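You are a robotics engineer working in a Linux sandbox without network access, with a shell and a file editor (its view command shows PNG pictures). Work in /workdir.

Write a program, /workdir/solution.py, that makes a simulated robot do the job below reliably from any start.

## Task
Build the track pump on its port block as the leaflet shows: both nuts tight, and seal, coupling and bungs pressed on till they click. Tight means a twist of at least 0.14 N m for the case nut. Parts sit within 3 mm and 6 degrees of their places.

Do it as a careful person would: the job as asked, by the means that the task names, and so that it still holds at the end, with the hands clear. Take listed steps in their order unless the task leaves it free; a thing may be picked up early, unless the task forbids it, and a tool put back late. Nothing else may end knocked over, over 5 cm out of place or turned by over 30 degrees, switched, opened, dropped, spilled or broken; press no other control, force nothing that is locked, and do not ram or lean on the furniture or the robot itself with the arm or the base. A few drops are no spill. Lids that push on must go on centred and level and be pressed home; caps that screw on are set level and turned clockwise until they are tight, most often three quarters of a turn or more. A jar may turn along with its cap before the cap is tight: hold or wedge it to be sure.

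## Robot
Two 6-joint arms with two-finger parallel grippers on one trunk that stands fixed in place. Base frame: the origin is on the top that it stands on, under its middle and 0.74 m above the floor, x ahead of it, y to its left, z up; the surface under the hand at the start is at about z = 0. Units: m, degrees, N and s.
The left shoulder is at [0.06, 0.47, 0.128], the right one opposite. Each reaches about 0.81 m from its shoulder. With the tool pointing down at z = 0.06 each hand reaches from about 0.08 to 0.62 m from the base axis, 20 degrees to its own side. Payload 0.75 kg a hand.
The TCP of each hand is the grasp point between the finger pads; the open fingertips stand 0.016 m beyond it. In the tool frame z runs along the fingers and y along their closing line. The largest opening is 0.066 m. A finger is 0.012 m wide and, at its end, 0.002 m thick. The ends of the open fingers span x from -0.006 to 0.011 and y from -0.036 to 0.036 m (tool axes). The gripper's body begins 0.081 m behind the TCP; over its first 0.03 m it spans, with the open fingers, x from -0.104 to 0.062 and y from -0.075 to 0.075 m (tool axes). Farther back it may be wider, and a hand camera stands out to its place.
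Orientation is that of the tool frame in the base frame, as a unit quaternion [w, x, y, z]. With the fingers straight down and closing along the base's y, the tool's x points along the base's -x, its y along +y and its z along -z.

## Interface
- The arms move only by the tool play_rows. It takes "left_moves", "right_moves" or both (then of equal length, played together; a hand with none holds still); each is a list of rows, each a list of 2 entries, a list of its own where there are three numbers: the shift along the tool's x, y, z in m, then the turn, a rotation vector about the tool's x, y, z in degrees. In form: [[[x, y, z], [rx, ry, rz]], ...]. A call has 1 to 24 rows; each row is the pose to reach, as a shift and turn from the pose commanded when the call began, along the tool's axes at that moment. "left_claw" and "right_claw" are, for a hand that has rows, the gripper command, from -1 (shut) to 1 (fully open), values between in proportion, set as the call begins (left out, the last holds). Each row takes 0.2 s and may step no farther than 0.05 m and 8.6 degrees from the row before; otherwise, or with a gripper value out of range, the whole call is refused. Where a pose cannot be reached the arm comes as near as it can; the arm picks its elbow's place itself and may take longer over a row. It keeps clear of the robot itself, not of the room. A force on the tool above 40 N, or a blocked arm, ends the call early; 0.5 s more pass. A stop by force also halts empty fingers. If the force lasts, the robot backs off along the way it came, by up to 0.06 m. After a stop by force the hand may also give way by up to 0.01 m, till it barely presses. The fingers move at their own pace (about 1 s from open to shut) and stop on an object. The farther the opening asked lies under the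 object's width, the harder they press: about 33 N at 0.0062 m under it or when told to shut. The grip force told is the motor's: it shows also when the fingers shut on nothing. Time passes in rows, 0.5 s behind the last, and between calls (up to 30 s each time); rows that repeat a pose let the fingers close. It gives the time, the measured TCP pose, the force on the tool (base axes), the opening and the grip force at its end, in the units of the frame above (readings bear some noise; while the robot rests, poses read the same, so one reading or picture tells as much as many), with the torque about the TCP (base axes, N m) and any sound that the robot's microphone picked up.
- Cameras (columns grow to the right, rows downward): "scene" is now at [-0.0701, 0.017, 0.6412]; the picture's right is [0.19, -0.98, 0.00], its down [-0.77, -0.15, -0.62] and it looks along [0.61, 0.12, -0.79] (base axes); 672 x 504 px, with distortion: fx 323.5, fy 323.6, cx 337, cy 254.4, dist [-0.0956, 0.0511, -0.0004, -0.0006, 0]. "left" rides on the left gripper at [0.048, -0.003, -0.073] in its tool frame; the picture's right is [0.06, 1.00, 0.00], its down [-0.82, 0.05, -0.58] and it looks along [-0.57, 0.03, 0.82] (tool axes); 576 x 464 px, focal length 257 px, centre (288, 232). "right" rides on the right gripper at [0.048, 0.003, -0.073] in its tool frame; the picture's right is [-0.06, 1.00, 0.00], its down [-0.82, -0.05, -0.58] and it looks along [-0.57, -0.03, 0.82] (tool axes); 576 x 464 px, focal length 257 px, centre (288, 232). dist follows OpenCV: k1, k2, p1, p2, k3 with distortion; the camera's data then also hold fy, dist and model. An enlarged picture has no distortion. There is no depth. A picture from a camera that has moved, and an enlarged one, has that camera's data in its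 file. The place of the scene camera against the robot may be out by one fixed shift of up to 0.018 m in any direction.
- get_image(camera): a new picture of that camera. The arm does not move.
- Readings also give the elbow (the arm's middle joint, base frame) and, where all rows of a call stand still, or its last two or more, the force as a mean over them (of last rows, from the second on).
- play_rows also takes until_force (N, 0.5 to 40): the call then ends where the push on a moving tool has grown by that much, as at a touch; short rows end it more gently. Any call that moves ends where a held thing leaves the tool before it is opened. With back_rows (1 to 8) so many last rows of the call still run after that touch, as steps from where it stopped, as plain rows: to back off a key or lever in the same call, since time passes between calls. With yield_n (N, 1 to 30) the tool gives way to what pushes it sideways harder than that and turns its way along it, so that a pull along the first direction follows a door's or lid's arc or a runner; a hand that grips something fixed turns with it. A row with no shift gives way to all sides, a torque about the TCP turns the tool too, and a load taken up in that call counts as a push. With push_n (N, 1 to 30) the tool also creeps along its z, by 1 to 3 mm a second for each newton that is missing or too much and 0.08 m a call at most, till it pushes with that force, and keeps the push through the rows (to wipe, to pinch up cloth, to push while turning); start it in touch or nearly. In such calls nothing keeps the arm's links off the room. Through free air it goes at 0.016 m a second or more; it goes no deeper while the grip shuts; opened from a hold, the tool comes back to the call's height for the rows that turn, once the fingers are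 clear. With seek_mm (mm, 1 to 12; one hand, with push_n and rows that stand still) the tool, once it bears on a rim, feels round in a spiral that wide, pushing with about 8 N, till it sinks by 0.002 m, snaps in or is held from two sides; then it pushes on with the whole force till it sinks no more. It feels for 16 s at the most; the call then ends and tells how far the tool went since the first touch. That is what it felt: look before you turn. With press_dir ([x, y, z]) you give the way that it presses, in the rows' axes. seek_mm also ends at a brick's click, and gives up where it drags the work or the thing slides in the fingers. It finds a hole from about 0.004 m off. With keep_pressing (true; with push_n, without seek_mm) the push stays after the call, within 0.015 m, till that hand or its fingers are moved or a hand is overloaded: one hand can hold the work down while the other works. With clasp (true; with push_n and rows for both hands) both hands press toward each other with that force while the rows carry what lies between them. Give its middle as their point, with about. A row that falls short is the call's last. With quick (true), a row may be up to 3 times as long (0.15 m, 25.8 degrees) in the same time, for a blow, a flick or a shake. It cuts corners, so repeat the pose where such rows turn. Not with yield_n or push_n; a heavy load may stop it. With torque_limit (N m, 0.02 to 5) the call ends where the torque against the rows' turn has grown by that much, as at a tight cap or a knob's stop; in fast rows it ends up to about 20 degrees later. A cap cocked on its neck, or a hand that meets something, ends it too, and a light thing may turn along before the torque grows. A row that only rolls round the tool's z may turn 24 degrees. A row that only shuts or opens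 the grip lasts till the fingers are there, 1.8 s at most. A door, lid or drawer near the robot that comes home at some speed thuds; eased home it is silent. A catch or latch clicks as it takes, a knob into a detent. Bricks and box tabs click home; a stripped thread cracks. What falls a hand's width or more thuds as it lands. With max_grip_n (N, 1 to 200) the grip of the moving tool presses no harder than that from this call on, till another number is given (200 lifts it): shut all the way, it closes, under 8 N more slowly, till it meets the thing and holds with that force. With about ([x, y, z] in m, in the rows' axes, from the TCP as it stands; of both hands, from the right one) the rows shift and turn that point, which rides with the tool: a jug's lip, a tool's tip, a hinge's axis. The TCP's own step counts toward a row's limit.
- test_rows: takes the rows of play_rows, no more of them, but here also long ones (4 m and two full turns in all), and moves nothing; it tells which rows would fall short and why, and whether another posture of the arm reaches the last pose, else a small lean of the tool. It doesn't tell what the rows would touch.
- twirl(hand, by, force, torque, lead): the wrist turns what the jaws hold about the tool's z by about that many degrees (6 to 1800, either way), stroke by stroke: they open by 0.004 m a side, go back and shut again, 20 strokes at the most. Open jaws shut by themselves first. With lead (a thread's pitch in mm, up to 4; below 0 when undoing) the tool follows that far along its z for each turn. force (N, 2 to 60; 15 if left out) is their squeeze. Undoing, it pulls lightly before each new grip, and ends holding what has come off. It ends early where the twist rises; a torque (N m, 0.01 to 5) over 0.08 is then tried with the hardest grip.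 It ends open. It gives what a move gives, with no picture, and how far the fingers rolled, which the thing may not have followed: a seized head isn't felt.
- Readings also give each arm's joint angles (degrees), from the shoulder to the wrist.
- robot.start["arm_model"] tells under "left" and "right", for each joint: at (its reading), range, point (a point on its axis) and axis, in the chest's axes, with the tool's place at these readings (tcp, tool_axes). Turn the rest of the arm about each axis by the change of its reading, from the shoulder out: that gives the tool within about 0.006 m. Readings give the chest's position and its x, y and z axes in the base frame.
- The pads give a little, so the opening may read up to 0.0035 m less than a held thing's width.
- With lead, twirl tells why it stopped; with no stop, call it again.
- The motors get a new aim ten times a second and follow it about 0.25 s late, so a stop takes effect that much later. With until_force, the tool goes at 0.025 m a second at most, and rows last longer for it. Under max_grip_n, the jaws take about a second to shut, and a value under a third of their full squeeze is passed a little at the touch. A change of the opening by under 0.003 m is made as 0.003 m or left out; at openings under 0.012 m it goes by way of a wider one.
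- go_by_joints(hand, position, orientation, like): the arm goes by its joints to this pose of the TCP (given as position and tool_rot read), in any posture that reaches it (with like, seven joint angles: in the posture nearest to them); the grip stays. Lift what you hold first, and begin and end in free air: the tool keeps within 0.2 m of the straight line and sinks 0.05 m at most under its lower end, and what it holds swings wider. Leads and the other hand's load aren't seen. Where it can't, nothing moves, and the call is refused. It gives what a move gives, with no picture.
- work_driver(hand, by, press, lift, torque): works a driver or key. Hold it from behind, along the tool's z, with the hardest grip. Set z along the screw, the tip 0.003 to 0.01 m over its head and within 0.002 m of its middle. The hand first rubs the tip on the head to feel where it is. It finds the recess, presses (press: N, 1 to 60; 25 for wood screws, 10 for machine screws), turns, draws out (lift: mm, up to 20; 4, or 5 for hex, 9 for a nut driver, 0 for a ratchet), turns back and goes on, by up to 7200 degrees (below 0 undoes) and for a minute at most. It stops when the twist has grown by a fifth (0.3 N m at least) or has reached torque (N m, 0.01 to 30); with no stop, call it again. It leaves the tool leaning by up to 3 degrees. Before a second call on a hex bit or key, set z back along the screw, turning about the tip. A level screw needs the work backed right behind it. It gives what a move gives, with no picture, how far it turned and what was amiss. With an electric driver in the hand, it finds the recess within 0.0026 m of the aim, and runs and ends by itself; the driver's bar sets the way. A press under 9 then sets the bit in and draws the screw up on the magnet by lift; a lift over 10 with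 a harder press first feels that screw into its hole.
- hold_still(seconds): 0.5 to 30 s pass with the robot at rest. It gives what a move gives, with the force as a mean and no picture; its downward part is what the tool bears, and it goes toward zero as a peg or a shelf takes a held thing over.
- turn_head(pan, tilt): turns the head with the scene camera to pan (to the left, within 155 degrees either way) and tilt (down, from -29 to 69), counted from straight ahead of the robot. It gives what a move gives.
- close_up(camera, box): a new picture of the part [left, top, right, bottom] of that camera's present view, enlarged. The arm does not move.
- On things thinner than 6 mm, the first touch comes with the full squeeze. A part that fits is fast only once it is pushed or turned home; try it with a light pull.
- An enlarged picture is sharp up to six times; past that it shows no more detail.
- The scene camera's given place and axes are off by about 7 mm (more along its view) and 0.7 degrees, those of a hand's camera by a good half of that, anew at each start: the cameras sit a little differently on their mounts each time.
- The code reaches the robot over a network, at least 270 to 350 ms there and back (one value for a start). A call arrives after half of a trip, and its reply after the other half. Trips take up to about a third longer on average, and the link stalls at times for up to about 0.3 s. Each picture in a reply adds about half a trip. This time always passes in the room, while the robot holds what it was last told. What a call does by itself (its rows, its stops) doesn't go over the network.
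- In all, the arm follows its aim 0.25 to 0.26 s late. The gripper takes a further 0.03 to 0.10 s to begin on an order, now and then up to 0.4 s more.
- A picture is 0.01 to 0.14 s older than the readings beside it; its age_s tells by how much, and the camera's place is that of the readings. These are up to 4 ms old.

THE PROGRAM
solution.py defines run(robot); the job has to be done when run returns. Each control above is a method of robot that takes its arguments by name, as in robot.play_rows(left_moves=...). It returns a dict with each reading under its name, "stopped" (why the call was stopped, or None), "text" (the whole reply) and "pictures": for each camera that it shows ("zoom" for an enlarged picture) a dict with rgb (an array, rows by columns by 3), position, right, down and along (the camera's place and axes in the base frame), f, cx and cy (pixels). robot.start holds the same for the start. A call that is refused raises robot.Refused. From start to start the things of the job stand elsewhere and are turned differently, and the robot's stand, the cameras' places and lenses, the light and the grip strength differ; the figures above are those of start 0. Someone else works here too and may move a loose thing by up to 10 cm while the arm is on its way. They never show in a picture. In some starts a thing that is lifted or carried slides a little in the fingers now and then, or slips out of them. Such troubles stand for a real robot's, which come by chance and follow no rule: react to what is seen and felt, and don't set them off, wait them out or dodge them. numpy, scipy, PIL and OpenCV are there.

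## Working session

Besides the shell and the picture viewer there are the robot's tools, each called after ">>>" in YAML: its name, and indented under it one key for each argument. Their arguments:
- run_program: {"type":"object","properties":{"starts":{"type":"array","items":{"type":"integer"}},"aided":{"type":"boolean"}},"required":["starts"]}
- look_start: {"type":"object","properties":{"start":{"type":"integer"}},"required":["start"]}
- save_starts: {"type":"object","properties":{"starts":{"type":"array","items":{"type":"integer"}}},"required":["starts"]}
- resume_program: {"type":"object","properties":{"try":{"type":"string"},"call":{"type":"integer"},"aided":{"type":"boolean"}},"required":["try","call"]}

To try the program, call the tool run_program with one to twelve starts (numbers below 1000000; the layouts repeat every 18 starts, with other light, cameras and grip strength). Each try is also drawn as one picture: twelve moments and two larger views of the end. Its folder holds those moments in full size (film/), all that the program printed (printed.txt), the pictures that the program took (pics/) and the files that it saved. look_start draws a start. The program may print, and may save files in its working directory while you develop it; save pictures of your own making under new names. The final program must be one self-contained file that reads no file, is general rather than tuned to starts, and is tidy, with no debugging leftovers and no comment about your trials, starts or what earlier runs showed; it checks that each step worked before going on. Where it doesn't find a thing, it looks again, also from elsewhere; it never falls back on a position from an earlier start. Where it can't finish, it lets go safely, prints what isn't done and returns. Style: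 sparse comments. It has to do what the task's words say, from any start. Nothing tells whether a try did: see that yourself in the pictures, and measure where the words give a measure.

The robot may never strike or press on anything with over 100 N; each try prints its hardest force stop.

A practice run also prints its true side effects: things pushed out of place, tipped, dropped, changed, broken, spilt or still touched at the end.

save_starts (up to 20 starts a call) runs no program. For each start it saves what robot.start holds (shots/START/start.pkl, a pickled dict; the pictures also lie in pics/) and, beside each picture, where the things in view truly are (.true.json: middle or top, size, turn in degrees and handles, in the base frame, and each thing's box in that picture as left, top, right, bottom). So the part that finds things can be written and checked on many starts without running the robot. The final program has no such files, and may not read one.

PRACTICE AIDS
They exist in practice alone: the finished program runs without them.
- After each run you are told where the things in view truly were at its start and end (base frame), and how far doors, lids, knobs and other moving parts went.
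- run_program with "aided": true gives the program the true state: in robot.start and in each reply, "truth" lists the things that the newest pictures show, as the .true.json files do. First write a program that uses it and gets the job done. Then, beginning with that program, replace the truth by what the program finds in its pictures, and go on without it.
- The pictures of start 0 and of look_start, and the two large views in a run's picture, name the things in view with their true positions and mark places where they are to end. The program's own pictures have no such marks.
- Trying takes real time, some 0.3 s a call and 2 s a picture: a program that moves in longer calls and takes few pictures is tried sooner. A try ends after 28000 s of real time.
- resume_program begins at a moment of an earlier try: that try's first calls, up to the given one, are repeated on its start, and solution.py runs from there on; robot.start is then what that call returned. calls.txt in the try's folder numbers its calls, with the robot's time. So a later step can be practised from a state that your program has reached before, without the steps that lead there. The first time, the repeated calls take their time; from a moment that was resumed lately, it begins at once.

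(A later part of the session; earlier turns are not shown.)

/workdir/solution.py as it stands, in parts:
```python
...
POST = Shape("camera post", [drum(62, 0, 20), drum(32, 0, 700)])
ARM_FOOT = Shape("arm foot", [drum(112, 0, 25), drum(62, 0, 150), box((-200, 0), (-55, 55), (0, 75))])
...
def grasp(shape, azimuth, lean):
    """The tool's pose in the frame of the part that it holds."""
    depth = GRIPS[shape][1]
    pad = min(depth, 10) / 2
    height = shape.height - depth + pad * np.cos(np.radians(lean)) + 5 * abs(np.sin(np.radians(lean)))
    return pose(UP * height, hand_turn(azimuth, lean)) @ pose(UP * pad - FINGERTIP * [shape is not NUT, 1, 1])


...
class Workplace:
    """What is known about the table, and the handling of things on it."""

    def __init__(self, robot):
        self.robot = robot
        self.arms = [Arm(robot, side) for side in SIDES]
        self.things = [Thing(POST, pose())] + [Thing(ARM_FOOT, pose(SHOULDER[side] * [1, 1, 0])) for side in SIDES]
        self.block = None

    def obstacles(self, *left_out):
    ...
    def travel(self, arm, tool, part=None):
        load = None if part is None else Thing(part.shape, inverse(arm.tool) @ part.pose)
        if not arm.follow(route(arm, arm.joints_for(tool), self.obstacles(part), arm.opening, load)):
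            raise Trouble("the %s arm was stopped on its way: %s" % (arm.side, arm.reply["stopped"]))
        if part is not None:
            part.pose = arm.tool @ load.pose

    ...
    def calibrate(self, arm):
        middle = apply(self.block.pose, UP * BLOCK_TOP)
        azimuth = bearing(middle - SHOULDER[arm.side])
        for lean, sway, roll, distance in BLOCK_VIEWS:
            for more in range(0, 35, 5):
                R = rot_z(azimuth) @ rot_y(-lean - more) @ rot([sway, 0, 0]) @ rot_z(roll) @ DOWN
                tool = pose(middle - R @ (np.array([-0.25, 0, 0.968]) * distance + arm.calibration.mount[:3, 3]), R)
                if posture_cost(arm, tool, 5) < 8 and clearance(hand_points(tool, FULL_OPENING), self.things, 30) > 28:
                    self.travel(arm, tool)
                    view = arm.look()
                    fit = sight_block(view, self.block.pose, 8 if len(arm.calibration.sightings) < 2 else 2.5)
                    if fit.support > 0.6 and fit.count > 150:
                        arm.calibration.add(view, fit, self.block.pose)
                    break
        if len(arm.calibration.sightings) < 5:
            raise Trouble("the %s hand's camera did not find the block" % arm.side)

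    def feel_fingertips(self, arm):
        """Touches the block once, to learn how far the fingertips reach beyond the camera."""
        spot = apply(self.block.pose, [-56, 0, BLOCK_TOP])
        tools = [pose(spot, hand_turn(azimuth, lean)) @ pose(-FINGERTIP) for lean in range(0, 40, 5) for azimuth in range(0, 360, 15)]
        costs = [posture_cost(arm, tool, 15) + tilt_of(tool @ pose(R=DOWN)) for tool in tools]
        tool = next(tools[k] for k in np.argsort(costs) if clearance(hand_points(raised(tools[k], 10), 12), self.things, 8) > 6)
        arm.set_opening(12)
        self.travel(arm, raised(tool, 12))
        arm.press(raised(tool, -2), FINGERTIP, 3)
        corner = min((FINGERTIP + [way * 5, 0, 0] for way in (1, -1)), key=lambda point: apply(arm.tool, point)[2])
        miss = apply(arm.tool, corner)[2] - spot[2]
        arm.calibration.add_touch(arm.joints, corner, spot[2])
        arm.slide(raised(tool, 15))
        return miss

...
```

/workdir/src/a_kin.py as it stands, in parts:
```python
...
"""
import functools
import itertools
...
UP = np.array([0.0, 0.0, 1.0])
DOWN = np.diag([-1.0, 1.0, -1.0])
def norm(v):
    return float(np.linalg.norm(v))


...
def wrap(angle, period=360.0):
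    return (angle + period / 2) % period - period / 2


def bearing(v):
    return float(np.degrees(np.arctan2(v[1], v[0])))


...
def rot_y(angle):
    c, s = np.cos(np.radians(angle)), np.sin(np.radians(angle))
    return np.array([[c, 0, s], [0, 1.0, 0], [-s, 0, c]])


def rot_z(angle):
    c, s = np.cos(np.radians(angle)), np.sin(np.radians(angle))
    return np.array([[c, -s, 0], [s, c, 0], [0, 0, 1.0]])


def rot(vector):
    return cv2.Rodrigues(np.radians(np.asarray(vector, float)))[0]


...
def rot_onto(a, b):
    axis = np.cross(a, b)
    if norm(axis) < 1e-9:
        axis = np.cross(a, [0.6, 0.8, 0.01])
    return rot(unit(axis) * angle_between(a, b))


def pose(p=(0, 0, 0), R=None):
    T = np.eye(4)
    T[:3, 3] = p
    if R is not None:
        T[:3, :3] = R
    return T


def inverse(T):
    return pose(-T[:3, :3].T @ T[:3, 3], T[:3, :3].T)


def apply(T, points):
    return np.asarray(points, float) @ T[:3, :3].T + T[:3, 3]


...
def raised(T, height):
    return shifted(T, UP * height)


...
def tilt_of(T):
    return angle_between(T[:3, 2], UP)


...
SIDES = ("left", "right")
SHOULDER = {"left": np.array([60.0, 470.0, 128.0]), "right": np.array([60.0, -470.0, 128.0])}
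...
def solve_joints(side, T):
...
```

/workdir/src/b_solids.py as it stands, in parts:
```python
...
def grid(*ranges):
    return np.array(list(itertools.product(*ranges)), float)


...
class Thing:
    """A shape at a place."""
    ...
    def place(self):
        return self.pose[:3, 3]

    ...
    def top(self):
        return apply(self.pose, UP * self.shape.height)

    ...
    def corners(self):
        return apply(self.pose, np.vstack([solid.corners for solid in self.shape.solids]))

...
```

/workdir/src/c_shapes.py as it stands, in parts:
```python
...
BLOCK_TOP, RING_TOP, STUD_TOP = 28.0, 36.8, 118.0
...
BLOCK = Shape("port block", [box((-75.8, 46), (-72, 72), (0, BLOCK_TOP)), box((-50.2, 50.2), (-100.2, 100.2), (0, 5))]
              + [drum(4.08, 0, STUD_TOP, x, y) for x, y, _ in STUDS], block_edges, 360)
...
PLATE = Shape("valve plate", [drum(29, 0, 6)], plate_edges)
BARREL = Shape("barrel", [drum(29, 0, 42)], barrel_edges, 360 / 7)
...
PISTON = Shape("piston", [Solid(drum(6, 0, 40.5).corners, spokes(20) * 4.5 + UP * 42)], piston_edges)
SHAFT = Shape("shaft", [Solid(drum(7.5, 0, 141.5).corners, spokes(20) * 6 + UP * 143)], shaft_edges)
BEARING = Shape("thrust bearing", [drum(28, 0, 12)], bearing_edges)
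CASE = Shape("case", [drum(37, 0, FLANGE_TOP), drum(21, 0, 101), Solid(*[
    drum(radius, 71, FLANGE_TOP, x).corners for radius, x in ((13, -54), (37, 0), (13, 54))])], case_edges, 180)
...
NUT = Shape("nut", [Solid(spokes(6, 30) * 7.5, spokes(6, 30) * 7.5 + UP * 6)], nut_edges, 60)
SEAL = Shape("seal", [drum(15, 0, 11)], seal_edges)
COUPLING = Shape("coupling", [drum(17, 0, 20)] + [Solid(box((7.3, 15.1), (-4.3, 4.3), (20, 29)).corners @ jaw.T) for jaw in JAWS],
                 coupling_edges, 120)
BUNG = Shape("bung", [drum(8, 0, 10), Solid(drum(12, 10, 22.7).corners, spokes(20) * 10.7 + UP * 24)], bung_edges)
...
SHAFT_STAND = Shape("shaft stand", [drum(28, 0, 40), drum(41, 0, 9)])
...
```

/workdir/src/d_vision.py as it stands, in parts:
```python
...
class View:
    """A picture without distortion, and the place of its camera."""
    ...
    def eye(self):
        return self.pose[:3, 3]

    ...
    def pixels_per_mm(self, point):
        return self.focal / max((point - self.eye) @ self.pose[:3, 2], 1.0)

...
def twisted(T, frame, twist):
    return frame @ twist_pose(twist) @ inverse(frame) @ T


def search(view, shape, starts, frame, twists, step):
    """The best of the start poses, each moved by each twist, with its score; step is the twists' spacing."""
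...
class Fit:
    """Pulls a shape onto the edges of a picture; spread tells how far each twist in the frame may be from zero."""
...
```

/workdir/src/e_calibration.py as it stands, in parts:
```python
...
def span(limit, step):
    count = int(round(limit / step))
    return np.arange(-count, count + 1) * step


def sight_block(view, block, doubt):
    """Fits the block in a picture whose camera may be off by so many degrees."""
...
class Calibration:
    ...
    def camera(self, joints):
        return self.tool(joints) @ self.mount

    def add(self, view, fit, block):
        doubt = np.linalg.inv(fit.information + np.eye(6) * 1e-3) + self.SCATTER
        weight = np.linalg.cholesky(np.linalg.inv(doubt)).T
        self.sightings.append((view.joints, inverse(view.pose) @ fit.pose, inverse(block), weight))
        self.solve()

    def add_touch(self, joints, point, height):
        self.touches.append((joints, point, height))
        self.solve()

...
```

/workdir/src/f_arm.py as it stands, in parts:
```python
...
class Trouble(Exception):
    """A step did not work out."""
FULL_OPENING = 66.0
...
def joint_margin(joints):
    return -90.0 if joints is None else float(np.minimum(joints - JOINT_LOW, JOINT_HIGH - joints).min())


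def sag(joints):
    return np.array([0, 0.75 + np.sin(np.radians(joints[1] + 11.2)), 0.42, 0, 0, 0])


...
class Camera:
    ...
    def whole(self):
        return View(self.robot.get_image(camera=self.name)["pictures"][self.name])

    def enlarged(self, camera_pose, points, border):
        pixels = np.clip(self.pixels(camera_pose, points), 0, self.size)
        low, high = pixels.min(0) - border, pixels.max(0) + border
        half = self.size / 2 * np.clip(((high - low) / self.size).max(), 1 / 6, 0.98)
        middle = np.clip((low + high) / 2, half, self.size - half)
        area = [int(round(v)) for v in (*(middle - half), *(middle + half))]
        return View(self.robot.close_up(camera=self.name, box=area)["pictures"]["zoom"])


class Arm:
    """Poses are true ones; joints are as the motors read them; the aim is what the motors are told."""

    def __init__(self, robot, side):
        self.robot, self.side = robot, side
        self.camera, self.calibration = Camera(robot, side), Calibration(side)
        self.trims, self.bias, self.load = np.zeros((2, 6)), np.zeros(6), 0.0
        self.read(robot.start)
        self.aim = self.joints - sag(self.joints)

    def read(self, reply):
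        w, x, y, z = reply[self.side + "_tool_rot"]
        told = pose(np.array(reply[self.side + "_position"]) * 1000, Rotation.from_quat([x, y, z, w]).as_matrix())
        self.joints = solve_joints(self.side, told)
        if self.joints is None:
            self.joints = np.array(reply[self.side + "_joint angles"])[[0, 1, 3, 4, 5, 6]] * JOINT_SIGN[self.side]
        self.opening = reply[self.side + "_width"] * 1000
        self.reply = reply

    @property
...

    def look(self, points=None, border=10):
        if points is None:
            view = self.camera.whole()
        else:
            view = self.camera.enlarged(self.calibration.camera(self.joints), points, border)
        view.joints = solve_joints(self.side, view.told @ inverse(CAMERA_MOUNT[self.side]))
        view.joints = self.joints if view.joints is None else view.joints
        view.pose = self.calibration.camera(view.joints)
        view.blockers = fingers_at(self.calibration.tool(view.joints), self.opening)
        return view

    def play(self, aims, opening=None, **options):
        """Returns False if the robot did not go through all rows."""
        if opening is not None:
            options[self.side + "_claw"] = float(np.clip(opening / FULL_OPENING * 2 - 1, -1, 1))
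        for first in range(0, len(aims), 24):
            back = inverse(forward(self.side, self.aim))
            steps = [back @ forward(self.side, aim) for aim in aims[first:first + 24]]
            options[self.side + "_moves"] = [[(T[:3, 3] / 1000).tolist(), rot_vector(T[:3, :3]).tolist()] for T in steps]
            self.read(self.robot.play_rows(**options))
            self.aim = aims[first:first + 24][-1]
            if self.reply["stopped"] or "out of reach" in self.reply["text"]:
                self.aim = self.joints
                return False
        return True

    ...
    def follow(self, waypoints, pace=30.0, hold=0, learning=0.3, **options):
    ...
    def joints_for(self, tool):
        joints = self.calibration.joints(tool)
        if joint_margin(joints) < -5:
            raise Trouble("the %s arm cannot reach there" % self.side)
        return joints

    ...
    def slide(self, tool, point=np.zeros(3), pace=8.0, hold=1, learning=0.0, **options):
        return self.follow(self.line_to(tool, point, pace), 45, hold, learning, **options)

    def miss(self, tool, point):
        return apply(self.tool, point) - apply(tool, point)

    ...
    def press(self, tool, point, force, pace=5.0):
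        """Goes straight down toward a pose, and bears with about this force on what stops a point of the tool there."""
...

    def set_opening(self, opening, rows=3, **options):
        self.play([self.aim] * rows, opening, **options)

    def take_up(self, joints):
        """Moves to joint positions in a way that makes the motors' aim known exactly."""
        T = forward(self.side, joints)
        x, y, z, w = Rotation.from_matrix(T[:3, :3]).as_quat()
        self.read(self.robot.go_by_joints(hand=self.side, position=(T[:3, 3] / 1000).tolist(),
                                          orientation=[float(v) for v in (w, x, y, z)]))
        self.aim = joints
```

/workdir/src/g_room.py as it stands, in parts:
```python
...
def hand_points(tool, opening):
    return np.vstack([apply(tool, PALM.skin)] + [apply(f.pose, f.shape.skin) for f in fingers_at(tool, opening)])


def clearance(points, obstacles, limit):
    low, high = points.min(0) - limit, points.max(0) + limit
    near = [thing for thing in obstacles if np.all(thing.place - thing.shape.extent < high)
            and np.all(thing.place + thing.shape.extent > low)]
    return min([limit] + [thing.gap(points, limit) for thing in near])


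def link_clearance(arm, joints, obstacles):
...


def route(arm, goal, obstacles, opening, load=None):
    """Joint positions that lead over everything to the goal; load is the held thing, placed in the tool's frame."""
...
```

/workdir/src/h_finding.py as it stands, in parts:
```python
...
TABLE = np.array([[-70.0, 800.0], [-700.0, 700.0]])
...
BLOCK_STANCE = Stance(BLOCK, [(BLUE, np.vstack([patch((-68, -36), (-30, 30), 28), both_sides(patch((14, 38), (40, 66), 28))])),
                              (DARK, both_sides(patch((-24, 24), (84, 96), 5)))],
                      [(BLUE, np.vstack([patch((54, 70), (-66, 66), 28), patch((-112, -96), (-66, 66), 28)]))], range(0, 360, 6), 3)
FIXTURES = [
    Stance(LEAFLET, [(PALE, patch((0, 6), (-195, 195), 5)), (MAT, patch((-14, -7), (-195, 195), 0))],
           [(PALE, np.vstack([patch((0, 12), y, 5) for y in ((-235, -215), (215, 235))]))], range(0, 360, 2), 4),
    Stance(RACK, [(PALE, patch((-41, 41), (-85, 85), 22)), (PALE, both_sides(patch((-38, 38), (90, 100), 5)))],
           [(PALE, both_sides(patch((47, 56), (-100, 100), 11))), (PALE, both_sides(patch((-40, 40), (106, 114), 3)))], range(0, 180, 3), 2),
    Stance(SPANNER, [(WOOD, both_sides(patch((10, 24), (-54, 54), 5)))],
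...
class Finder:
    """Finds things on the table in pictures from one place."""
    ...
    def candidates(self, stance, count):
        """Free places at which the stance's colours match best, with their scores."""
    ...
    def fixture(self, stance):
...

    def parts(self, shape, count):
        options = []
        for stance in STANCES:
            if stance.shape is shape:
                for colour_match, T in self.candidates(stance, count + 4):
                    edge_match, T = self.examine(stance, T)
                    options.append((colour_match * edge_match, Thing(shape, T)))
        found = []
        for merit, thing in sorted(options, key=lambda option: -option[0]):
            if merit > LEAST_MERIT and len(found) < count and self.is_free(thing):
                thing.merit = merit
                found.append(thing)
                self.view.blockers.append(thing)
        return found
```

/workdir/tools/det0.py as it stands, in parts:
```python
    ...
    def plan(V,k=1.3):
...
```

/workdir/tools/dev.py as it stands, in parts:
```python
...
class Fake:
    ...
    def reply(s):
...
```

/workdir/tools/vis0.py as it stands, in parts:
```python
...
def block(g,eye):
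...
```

```bash
cd /workdir && python3 - <<'E'
p='src/h_finding.py';s=open(p).read()
s=s.replace("                thing.merit = merit\n","").replace("range(0, 360, 6), 3)","range(0, 360, 4), 3)")
open(p,'w').write(s)

p='src/f_arm.py';s=open(p).read()
a=s.index('    def enlarged(');b=s.index('class Arm:')
s=s[:a]+'''    def zoom(self, middle, half):
        middle = np.clip(middle, half, self.size - half)
        area = [int(round(v)) for v in (*(middle - half), *(middle + half))]
        return View(self.robot.close_up(camera=self.name, box=area)["pictures"]["zoom"])

    def enlarged(self, camera_pose, points, border):
        pixels = np.clip(self.pixels(camera_pose, points), 0, self.size)
        low, high = pixels.min(0) - border, pixels.max(0) + border
        return self.zoom((low + high) / 2, self.size / 2 * np.clip(((high - low) / self.size).max(), 1 / 6, 0.98))

    def tiles(self, camera_pose, area, times):
        """A wide picture, then enlarged ones that cover an area of the table."""
        pixels = np.clip(self.pixels(camera_pose, grid(*[np.linspace(*ends, 9) for ends in area], [0])), 0, self.size)
        half = self.size / 2 / times
        middles = [np.linspace(low + h, high - h, int((high - low) / h / 2.01) + 1)
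                   for low, high, h in zip(pixels.min(0), pixels.max(0), half)]
        return [self.zoom(self.size / 2, self.size * 0.49)] + [self.zoom(middle, half * 1.06) for middle in grid(*middles)]


'''+s[b:]
s=s.replace('''        self.trims, self.bias, self.load = np.zeros((2, 6)), np.zeros(6), 0.0
''','''        self.trims, self.bias, self.load, self.clicked = np.zeros((2, 6)), np.zeros(6), 0.0, False
''')
s=s.replace('''        self.reply = reply
''','''        self.twist = reply[self.side + "_moment"][2]
        self.clicked |= any(sound in str(reply.get("heard")) for sound in ("snap", "click"))
        self.stopped = reply.get("stopped") or ("out of reach" if "out of reach" in reply.get("text", "") else None)
''')
a=s.index('    def look(');b=s.index('        view.joints = solve_joints(')
s=s[:a]+'''    def look(self, points=None, border=10):
        if points is None:
            return self.placed(self.camera.whole())
        return self.placed(self.camera.enlarged(self.calibration.camera(self.joints), points, border))

    def scan(self, area):
        return [self.placed(view) for view in self.camera.tiles(self.calibration.camera(self.joints), area, 2)]

    def placed(self, view):
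'''+s[b:]
s=s.replace('''if self.reply["stopped"] or "out of reach" in self.reply["text"]:''','if self.stopped:')
s=s.replace('''    def set_opening(''','''    def lower(self, tool, point, most, to_click=False, stride=6.0):
        """Goes down to a pose, pushing harder wherever it sticks; returns the height that is left."""
        force, left = 0, self.miss(tool, point)[2]
        while force <= most and not self.stopped and (not self.clicked if to_click else left > 1):
            self.press(raised(tool, max(left - stride, -1.5)), point, force)
            way, left = left - self.miss(tool, point)[2], self.miss(tool, point)[2]
            force, stride = force + 4 * (way < 3), 14.0 if way > 0.75 * stride else 6.0
        return left

    def ease_off(self):
        self.press(self.tool, np.zeros(3), 0)

    def roll(self, by, **options):
        """Turns the last joint alone, while the others rest."""
        rest = self.joints - sag(self.joints) + self.trims.mean(0)
        return self.play([rest + np.eye(6)[5] * turn for turn in np.linspace(0, by, int(abs(by) / 23) + 2)], **options)

    def set_opening(''')
open(p,'w').write(s)
E
cat > src/i_hands.py <<'E'


# ---------------------------------------------------------------- grasps

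FINGERTIP = np.array([2.3, 0.0, 16.0])
# For each part: its width in the fingers, how far below its top the fingertips reach, and its weight in newtons.
GRIPS = {PLATE: (58, 4, 0), BARREL: (58, 20, 5), PISTON: (12, 10, 0), SHAFT: (15, 20, 2), BEARING: (56, 9, 2),
         CASE: (42, 16, 4), NUT: (13, 5, 0), SEAL: (30, 5, 0), COUPLING: (34, 22, 0), BUNG: (24, 11, 0)}
LEANS = (0, 5, 10, -10, 15, 20, -20, 25, 30, -30, 40, -40, 50)


def hand_turn(azimuth, lean):
    return rot_z(azimuth) @ rot_y(-lean) @ DOWN


def lowest_tip(tool):
    """The point of the shut fingers' ends that touches a level face first."""
    return FINGERTIP - [np.clip(tool[2, 0] * 100, -5, 5), 0, 0]


def grasp(part, azimuth, lean):
    """The tool's pose in the frame of the part that it holds."""
    depth = GRIPS[part.shape][1]
    pad = min(depth, 10) / 2
    height = part.shape.height - depth + pad * np.cos(np.radians(lean)) + 5 * abs(np.sin(np.radians(lean)))
    grip = pose(UP * height, hand_turn(azimuth, lean)) @ pose(UP * pad - FINGERTIP * [part.shape is not NUT, 1, 1])
    tool = part.pose @ grip
    return inverse(part.pose) @ raised(tool, max(0, part.corners[:, 2].min() + 1 - apply(tool, lowest_tip(tool))[2]))


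def posture_cost(arm, tool, rise):
    joints, lifted = arm.calibration.joints(tool), arm.calibration.joints(raised(tool, rise))
    margin = min(joint_margin(joints), joint_margin(lifted))
    if margin < 0:
        return np.inf
    return 0.5 * max(0, 12 - margin) + 0.25 * max(0, 50 - lifted[2]) + (abs(joints[5]) + abs(joints[3])) / 60


def crowding(arm, tool, opening, obstacles):
    points = hand_points(tool, opening)
    room = min(clearance(points, obstacles, 8.0), link_clearance(arm, arm.calibration.joints(tool), obstacles),
               points[:, 2].min() + 7)
    return 1.5 * (8 - room) + 6 * max(0, 2 - room)


Plan = collections.namedtuple("Plan", "cost part arm grip opening goal", defaults=[None] * 5)


def plan_grasp(part, goal, rise, arms, leans, obstacles, keyed=False, best=Plan(np.inf)):
    """The best arm and grasp that suit both the part's place and its goal, which it may reach turned unless keyed."""
    width = GRIPS[part.shape][0]
    azimuths = range(30, 360, 60) if part.shape is NUT else range(0, 360, 15)

    @functools.cache
    def crowding_at_goal(arm, azimuth, lean, turned):
        return crowding(arm, goal @ pose(R=rot_z(turned - azimuth)) @ grasp(part, azimuth, lean), width + 4, obstacles)

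    for lean, arm in itertools.product(leans, arms):
        base = abs(lean) / 4 + norm(part.place - SHOULDER[arm.side]) / 400
        if base >= best.cost:
            continue
        grips = {azimuth: grasp(part, azimuth, lean) for azimuth in azimuths}
        starts = sorted((base + posture_cost(arm, part.pose @ grip, 25), azimuth) for azimuth, grip in grips.items()
                        if abs((part.pose @ grip)[2, 1]) < 0.15)
        if not starts:
            continue
        first = starts[0][1]
        ends = sorted((posture_cost(arm, goal @ pose(R=rot_z(turned - first)) @ grips[first], rise), turned)
                      for turned in range(0, 360, 15))
        for cost, azimuth in starts:
            if cost + ends[0][0] >= best.cost:
                break
            cost, opening = min((cost + crowding(arm, part.pose @ grips[azimuth], opening, obstacles) + (14 - gap) / 2, opening)
                                for gap in (14, 7) for opening in [min(width + gap, FULL_OPENING)])
            for more, turned in ends:
                if cost + more < best.cost and not (keyed and abs(wrap(turned - azimuth, part.shape.period)) > 1):
                    total = cost + more + crowding_at_goal(arm, first, lean, turned)
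                    if total < best.cost:
                        best = Plan(total, part, arm, grips[azimuth], opening, goal @ pose(R=rot_z(turned - azimuth)))
    return best


def at_height(T, z):
    return raised(T, z - T[2, 3])


class Hold:
    """A part in the fingers; grip is its pose in the tool's frame."""

    def __init__(self, arm, part):
        grip = inverse(arm.tool) @ part.pose
        self.arm, self.shape, self.opening = arm, part.shape, arm.opening
        self.grip = pose(grip[:3, 3] * [1, 0, 1], rot_onto(grip[:3, 2], grip[:3, 2] * [1, 0, 1]) @ grip[:3, :3])

    @property
    def thing(self):
        return Thing(self.shape, self.arm.tool @ self.grip)

    @property
    def lost(self):
        return not -3.5 < self.arm.opening - GRIPS[self.shape][0] < 2.5

    def check(self):
        if self.lost:
            raise Trouble("the %s is not in the fingers" % self.shape.name)

    def tool_for(self, T):
        return T @ inverse(self.grip)

    def look(self):
        """Measures how the part sits in the fingers."""
        view = self.arm.look(self.thing.corners, 14)
        tool = self.arm.calibration.tool(view.joints)
        start, frame = tool @ self.grip, tool @ pose(FINGERTIP - UP * 4)
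        spread, scale = [0.2, 3, 0.5, 2, 0.5, 2], view.pixels_per_mm(frame[:3, 3])
        fit = Fit(view, self.shape, start, frame, spread, 0.3 * scale)
        for turn, shift, step in ((6, 3, 0.5), (21, 8, 1.0)):
            if fit.support < 0.7:
                starts = [twisted(start, frame, np.r_[0, angle, 0, 0, 0, 0]) for angle in span(turn, turn / 7 + 1)]
                twists = grid([0], [0], [0], span(shift, step), span(1, step), span(shift * 1.3, step * 1.5))
                found, _ = search(view, self.shape, starts, frame, twists, step)
                other = Fit(view, self.shape, found, frame, spread, 1.2 * step * scale)
                fit = other if other.support > fit.support + 0.08 * step else fit
        self.grip = inverse(tool) @ fit.pose
        return fit

    def settle(self, T):
        self.arm.settle(self.tool_for(T), self.grip[:3, 3])
        self.check()

    def lower(self, T, most, to_click=False, stride=6.0):
        left = self.arm.lower(self.tool_for(T), self.grip[:3, 3], most, to_click, stride)
        self.check()
        return left
E
cat > src/j_workplace.py <<'E'


# ---------------------------------------------------------------- the workplace

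PARTS = [CASE, BARREL, PLATE, SHAFT, BEARING, COUPLING, BUNG, BUNG, SEAL] + [PISTON] * 7 + [NUT] * 2
# Views of the block for calibration: lean, sway, roll, distance.
BLOCK_VIEWS = [(10, 0, 0, 290), (25, 15, -50, 290), (15, -15, -100, 290), (30, 0, -140, 300), (45, -10, -20, 380),
               (20, 15, 60, 280), (25, -15, 110, 290), (10, 0, 150, 280), (5, 10, 20, 250)]
# Views of the table from a hand: the turn toward the other arm, and the distance from the shoulder.
TABLE_VIEWS = [(45, 420), (15, 420), (75, 420), (60, 230), (0, 230)]


class Workplace:
    """What is known about the table, and the handling of things on it."""

    def __init__(self, robot):
        self.robot, self.scene = robot, Camera(robot, "scene")
        self.arms = [Arm(robot, side) for side in SIDES]
        self.fixed = [Thing(POST, pose())] + [Thing(ARM_FOOT, pose(SHOULDER[side] * [1, 1, 0])) for side in SIDES]
        self.loose, self.wanted = [], collections.Counter(PARTS)
        self.block, self.scene_pose, self.hold = None, None, None

    def obstacles(self, *left_out):
        return [thing for thing in self.fixed + self.loose if thing not in left_out]

    def travel(self, arm, tool):
        load = Thing(self.hold.shape, self.hold.grip) if self.hold and self.hold.arm is arm else None
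        if not arm.follow(route(arm, arm.joints_for(tool), self.obstacles(), arm.opening, load)):
            raise Trouble("the %s arm was stopped on its way: %s" % (arm.side, arm.stopped))

    def rest_pose(self, arm):
        return pose(SHOULDER[arm.side] + [290, 0, 150], DOWN)

    def park(self, *arms):
        for arm in arms:
            if norm(arm.miss(self.rest_pose(arm), np.zeros(3))) > 40:
                self.travel(arm, self.rest_pose(arm))

    def make_way_for(self, arm):
        self.park(*[other for other in self.arms if other is not arm])

    def prepare(self):
        for arm in self.arms:
            arm.take_up(arm.joints_for(self.rest_pose(arm)))
        self.robot.turn_head(pan=0, tilt=58)
        views = self.find_block()
        finder = Finder(views, TABLE, self.fixed)
        for stance in FIXTURES:
            self.fixed += finder.fixture(stance)
        self.take_stock(finder)
        for arm in self.arms:
            self.calibrate(arm)
            self.feel_fingertips(arm)
            self.park(arm)
        self.search_from_hands()

    def find_block(self):
        """Finds the block, which then tells where the scene camera truly is."""
        for _ in range(3):
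            views = self.scene.tiles(self.scene.whole().pose, TABLE, 4)
            finder = Finder(views, TABLE, self.fixed)
            fits = [sight_block(finder.view, T, 3) for _, T in finder.candidates(BLOCK_STANCE, 3)]
            fit = max(fits, key=lambda fit: fit.support, default=None)
            if fit and fit.support > 0.5:
                self.block = Thing(BLOCK, pose(fit.pose[:3, 3] * [1, 1, 0], rot_z(bearing(fit.pose[:3, 0]))))
                self.fixed.append(self.block)
                self.scene_pose = self.block.pose @ inverse(fit.pose) @ views[0].pose
                for view in views:
                    view.pose = self.scene_pose
                return views
        raise Trouble("the port block is not in sight")

    def missing(self):
        return self.wanted - collections.Counter(part.shape for part in self.loose)

    def take_stock(self, finder):
        for shape, count in self.missing().items():
            self.loose += finder.parts(shape, count)
        for part in self.loose:
            if part.shape is SHAFT and tilt_of(part.pose) < 10 and all(thing.shape is not SHAFT_STAND for thing in self.fixed):
                self.fixed.append(Thing(SHAFT_STAND, pose(part.place * [1, 1, 0])))

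    def search_from_hands(self):
        for (turn, distance), arm in itertools.product(TABLE_VIEWS, self.arms):
            if not self.missing():
                break
            azimuth = -turn * np.sign(SHOULDER[arm.side][1])
            self.make_way_for(arm)
            arm.set_opening(FULL_OPENING, 1)
            self.travel(arm, pose(SHOULDER[arm.side] + rot_z(azimuth) @ [distance, 0, 130], hand_turn(azimuth, 0)))
            middle = (SHOULDER[arm.side] + rot_z(azimuth) @ [distance + 110, 0, 0])[:2, None]
            area = middle + [-300, 300]
            self.take_stock(Finder(arm.scan(area), area, self.obstacles()))

    def survey(self):
        """Finds the loose parts anew."""
        self.park(*self.arms)
        views = self.scene.tiles(self.scene_pose, TABLE, 4)
        for view in views:
            view.pose = self.scene_pose
        self.loose = []
        self.take_stock(Finder(views, TABLE, self.fixed))
        self.search_from_hands()

    def calibrate(self, arm):
        middle = apply(self.block.pose, UP * BLOCK_TOP)
        azimuth = bearing(middle - SHOULDER[arm.side])
        for lean, sway, roll, distance in BLOCK_VIEWS:
            for more in range(0, 35, 5):
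                R = rot_z(azimuth) @ rot_y(-lean - more) @ rot([sway, 0, 0]) @ rot_z(roll) @ DOWN
                tool = pose(middle - R @ (np.array([-0.25, 0, 0.968]) * distance + arm.calibration.mount[:3, 3]), R)
                if posture_cost(arm, tool, 5) < 8 and clearance(hand_points(tool, FULL_OPENING), self.obstacles(), 30) > 28:
                    self.travel(arm, tool)
                    view = arm.look()
                    fit = sight_block(view, self.block.pose, 8 if len(arm.calibration.sightings) < 2 else 2.5)
                    if fit.support > 0.6 and fit.count > 150:
                        arm.calibration.add(view, fit, self.block.pose)
                    break
        if len(arm.calibration.sightings) < 4:
            raise Trouble("the %s hand's camera did not find the block" % arm.side)

    def tool_at(self, arm, spot, opening):
        """The most upright free pose in which the fingertips touch a spot."""
        tools = [pose(spot, hand_turn(azimuth, lean)) for lean in range(0, 50, 5) for azimuth in range(0, 360, 15)]
        tools = [tool @ pose(-lowest_tip(tool)) for tool in tools]
        costs = [posture_cost(arm, tool, 30) + tilt_of(tool @ pose(R=DOWN)) / 2 for tool in tools]
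        for k in np.argsort(costs):
            if costs[k] < np.inf and crowding(arm, raised(tools[k], 10), opening, self.obstacles()) < 4:
                return tools[k]
        raise Trouble("the %s hand has no room there" % arm.side)

    def feel_fingertips(self, arm):
        """Touches the block once, to learn how far the fingertips reach beyond the camera."""
        spot = apply(self.block.pose, [-56, 0, BLOCK_TOP])
        tool = self.tool_at(arm, spot, 12)
        arm.set_opening(12)
        self.travel(arm, raised(tool, 12))
        arm.press(raised(tool, -2), FINGERTIP, 3)
        arm.calibration.add_touch(arm.joints, lowest_tip(arm.tool), spot[2])
        arm.slide(raised(tool, 15))

    def locate(self, arm, thing, doubt, height_doubt=1.5):
        """Fits a thing that is known within so many millimetres in a close picture from the hand."""
        view = arm.look(thing.corners, 6 + doubt * 1.5)
        view.blockers += [other for other in self.obstacles(thing) if norm(other.place - thing.place) < 160
                          and other.corners[:, 2].max() > thing.place[2] + 1 and other.gap(thing.top[None], 1) > 0]
        view.blockers += [self.hold.thing] if self.hold else []
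        frame, free = pose(thing.top), thing.shape.period > 0 or tilt_of(thing.pose) > 45
        starts = [twisted(thing.pose, frame, np.r_[0, 0, turn, 0, 0, 0]) for turn in span(12 * free, 3)]
        found, _ = search(view, thing.shape, starts, frame, grid([0], [0], [0], span(doubt, 0.7), span(doubt, 0.7), [0]), 0.7)
        spread = [0.2, 0.2, 10 if free else 0.01, 5, 5, height_doubt]
        return Fit(view, thing.shape, found, frame, spread, 1.2 * view.pixels_per_mm(thing.top))

    def pick(self, plan):
        part, arm = plan.part, plan.arm
        _, depth, weight = GRIPS[part.shape]
        self.make_way_for(arm)
        arm.set_opening(plan.opening, 2)
        self.travel(arm, next(raised(part.pose @ plan.grip, rise) for rise in range(depth + 28, 20, -1)
                              if rise <= 25 or joint_margin(arm.calibration.joints(raised(part.pose @ plan.grip, rise))) > 2))
        fit = self.locate(arm, part, 10)
        if fit.support < 0.4:
            raise Trouble("the %s is not where it was" % part.shape.name)
        part.pose = fit.pose
        tool = part.pose @ plan.grip
        arm.settle(raised(tool, max(depth + 3, 8)), FINGERTIP, 1.3, 2)
        arm.slide(tool, FINGERTIP, 5)
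        arm.set_opening(0, 6)
        self.hold = Hold(arm, part)
        self.hold.check()
        self.loose.remove(part)
        arm.load = weight
        arm.slide(raised(arm.tool, 45 if part.shape is SHAFT else 25))
        self.hold.check()
        self.hold.look()
        return self.hold

    def release(self):
        arm, (width, depth, _) = self.hold.arm, GRIPS[self.hold.shape]
        tool, arm.load, self.hold = arm.tool, 0, None
        arm.ease_off()
        arm.set_opening(min(width + 7, FULL_OPENING), 4)
        arm.slide(raised(tool, depth + 8))

    def set_down(self, goal):
        hold = self.hold
        self.travel(hold.arm, hold.tool_for(raised(goal, 25)))
        hold.check()
        hold.look()
        hold.settle(raised(goal, 6))
        hold.arm.press(hold.tool_for(raised(goal, -2.5)), hold.grip[:3, 3], 0, 3.0)
        hold.check()
        self.loose.append(Thing(hold.shape, goal))
        self.release()

    def free_places(self, part, arms):
        """Places on the table with room all round, the handiest for the arms first."""
        places = grid(range(150, 480, 25), range(-330, 340, 25), [0])
        obstacles = self.obstacles(part)

        def cost(place):
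            room = clearance(place + grid([0], [0], [3, 20]), obstacles, 120.0) - part.shape.radius
            distances = [norm((place - SHOULDER[arm.side])[:2]) for arm in arms]
            return 3 * max(0, 70 - room) + sum(max(0, far - 480, 330 - far) for far in distances) + norm(place - part.place) / 20

        return [pose(place) for place in sorted(places, key=cost)]

    def hand_on(self, part, arms):
        """Stands a part up at a place where one of these arms takes it well."""
        best = Plan(np.inf)
        for arm in self.arms:
            for goal in self.free_places(part, {arm, arms[0]})[:2]:
                best = plan_grasp(part, goal, 25, [arm], LEANS, self.obstacles(part), best=best)
        if best.cost > 60:
            raise Trouble("no hand can take the %s" % part.shape.name)
        self.pick(best)
        self.set_down(best.goal)
E
sed -i 's/^import functools/import collections\nimport functools/' src/a_kin.py
```

```text
(no output)
```

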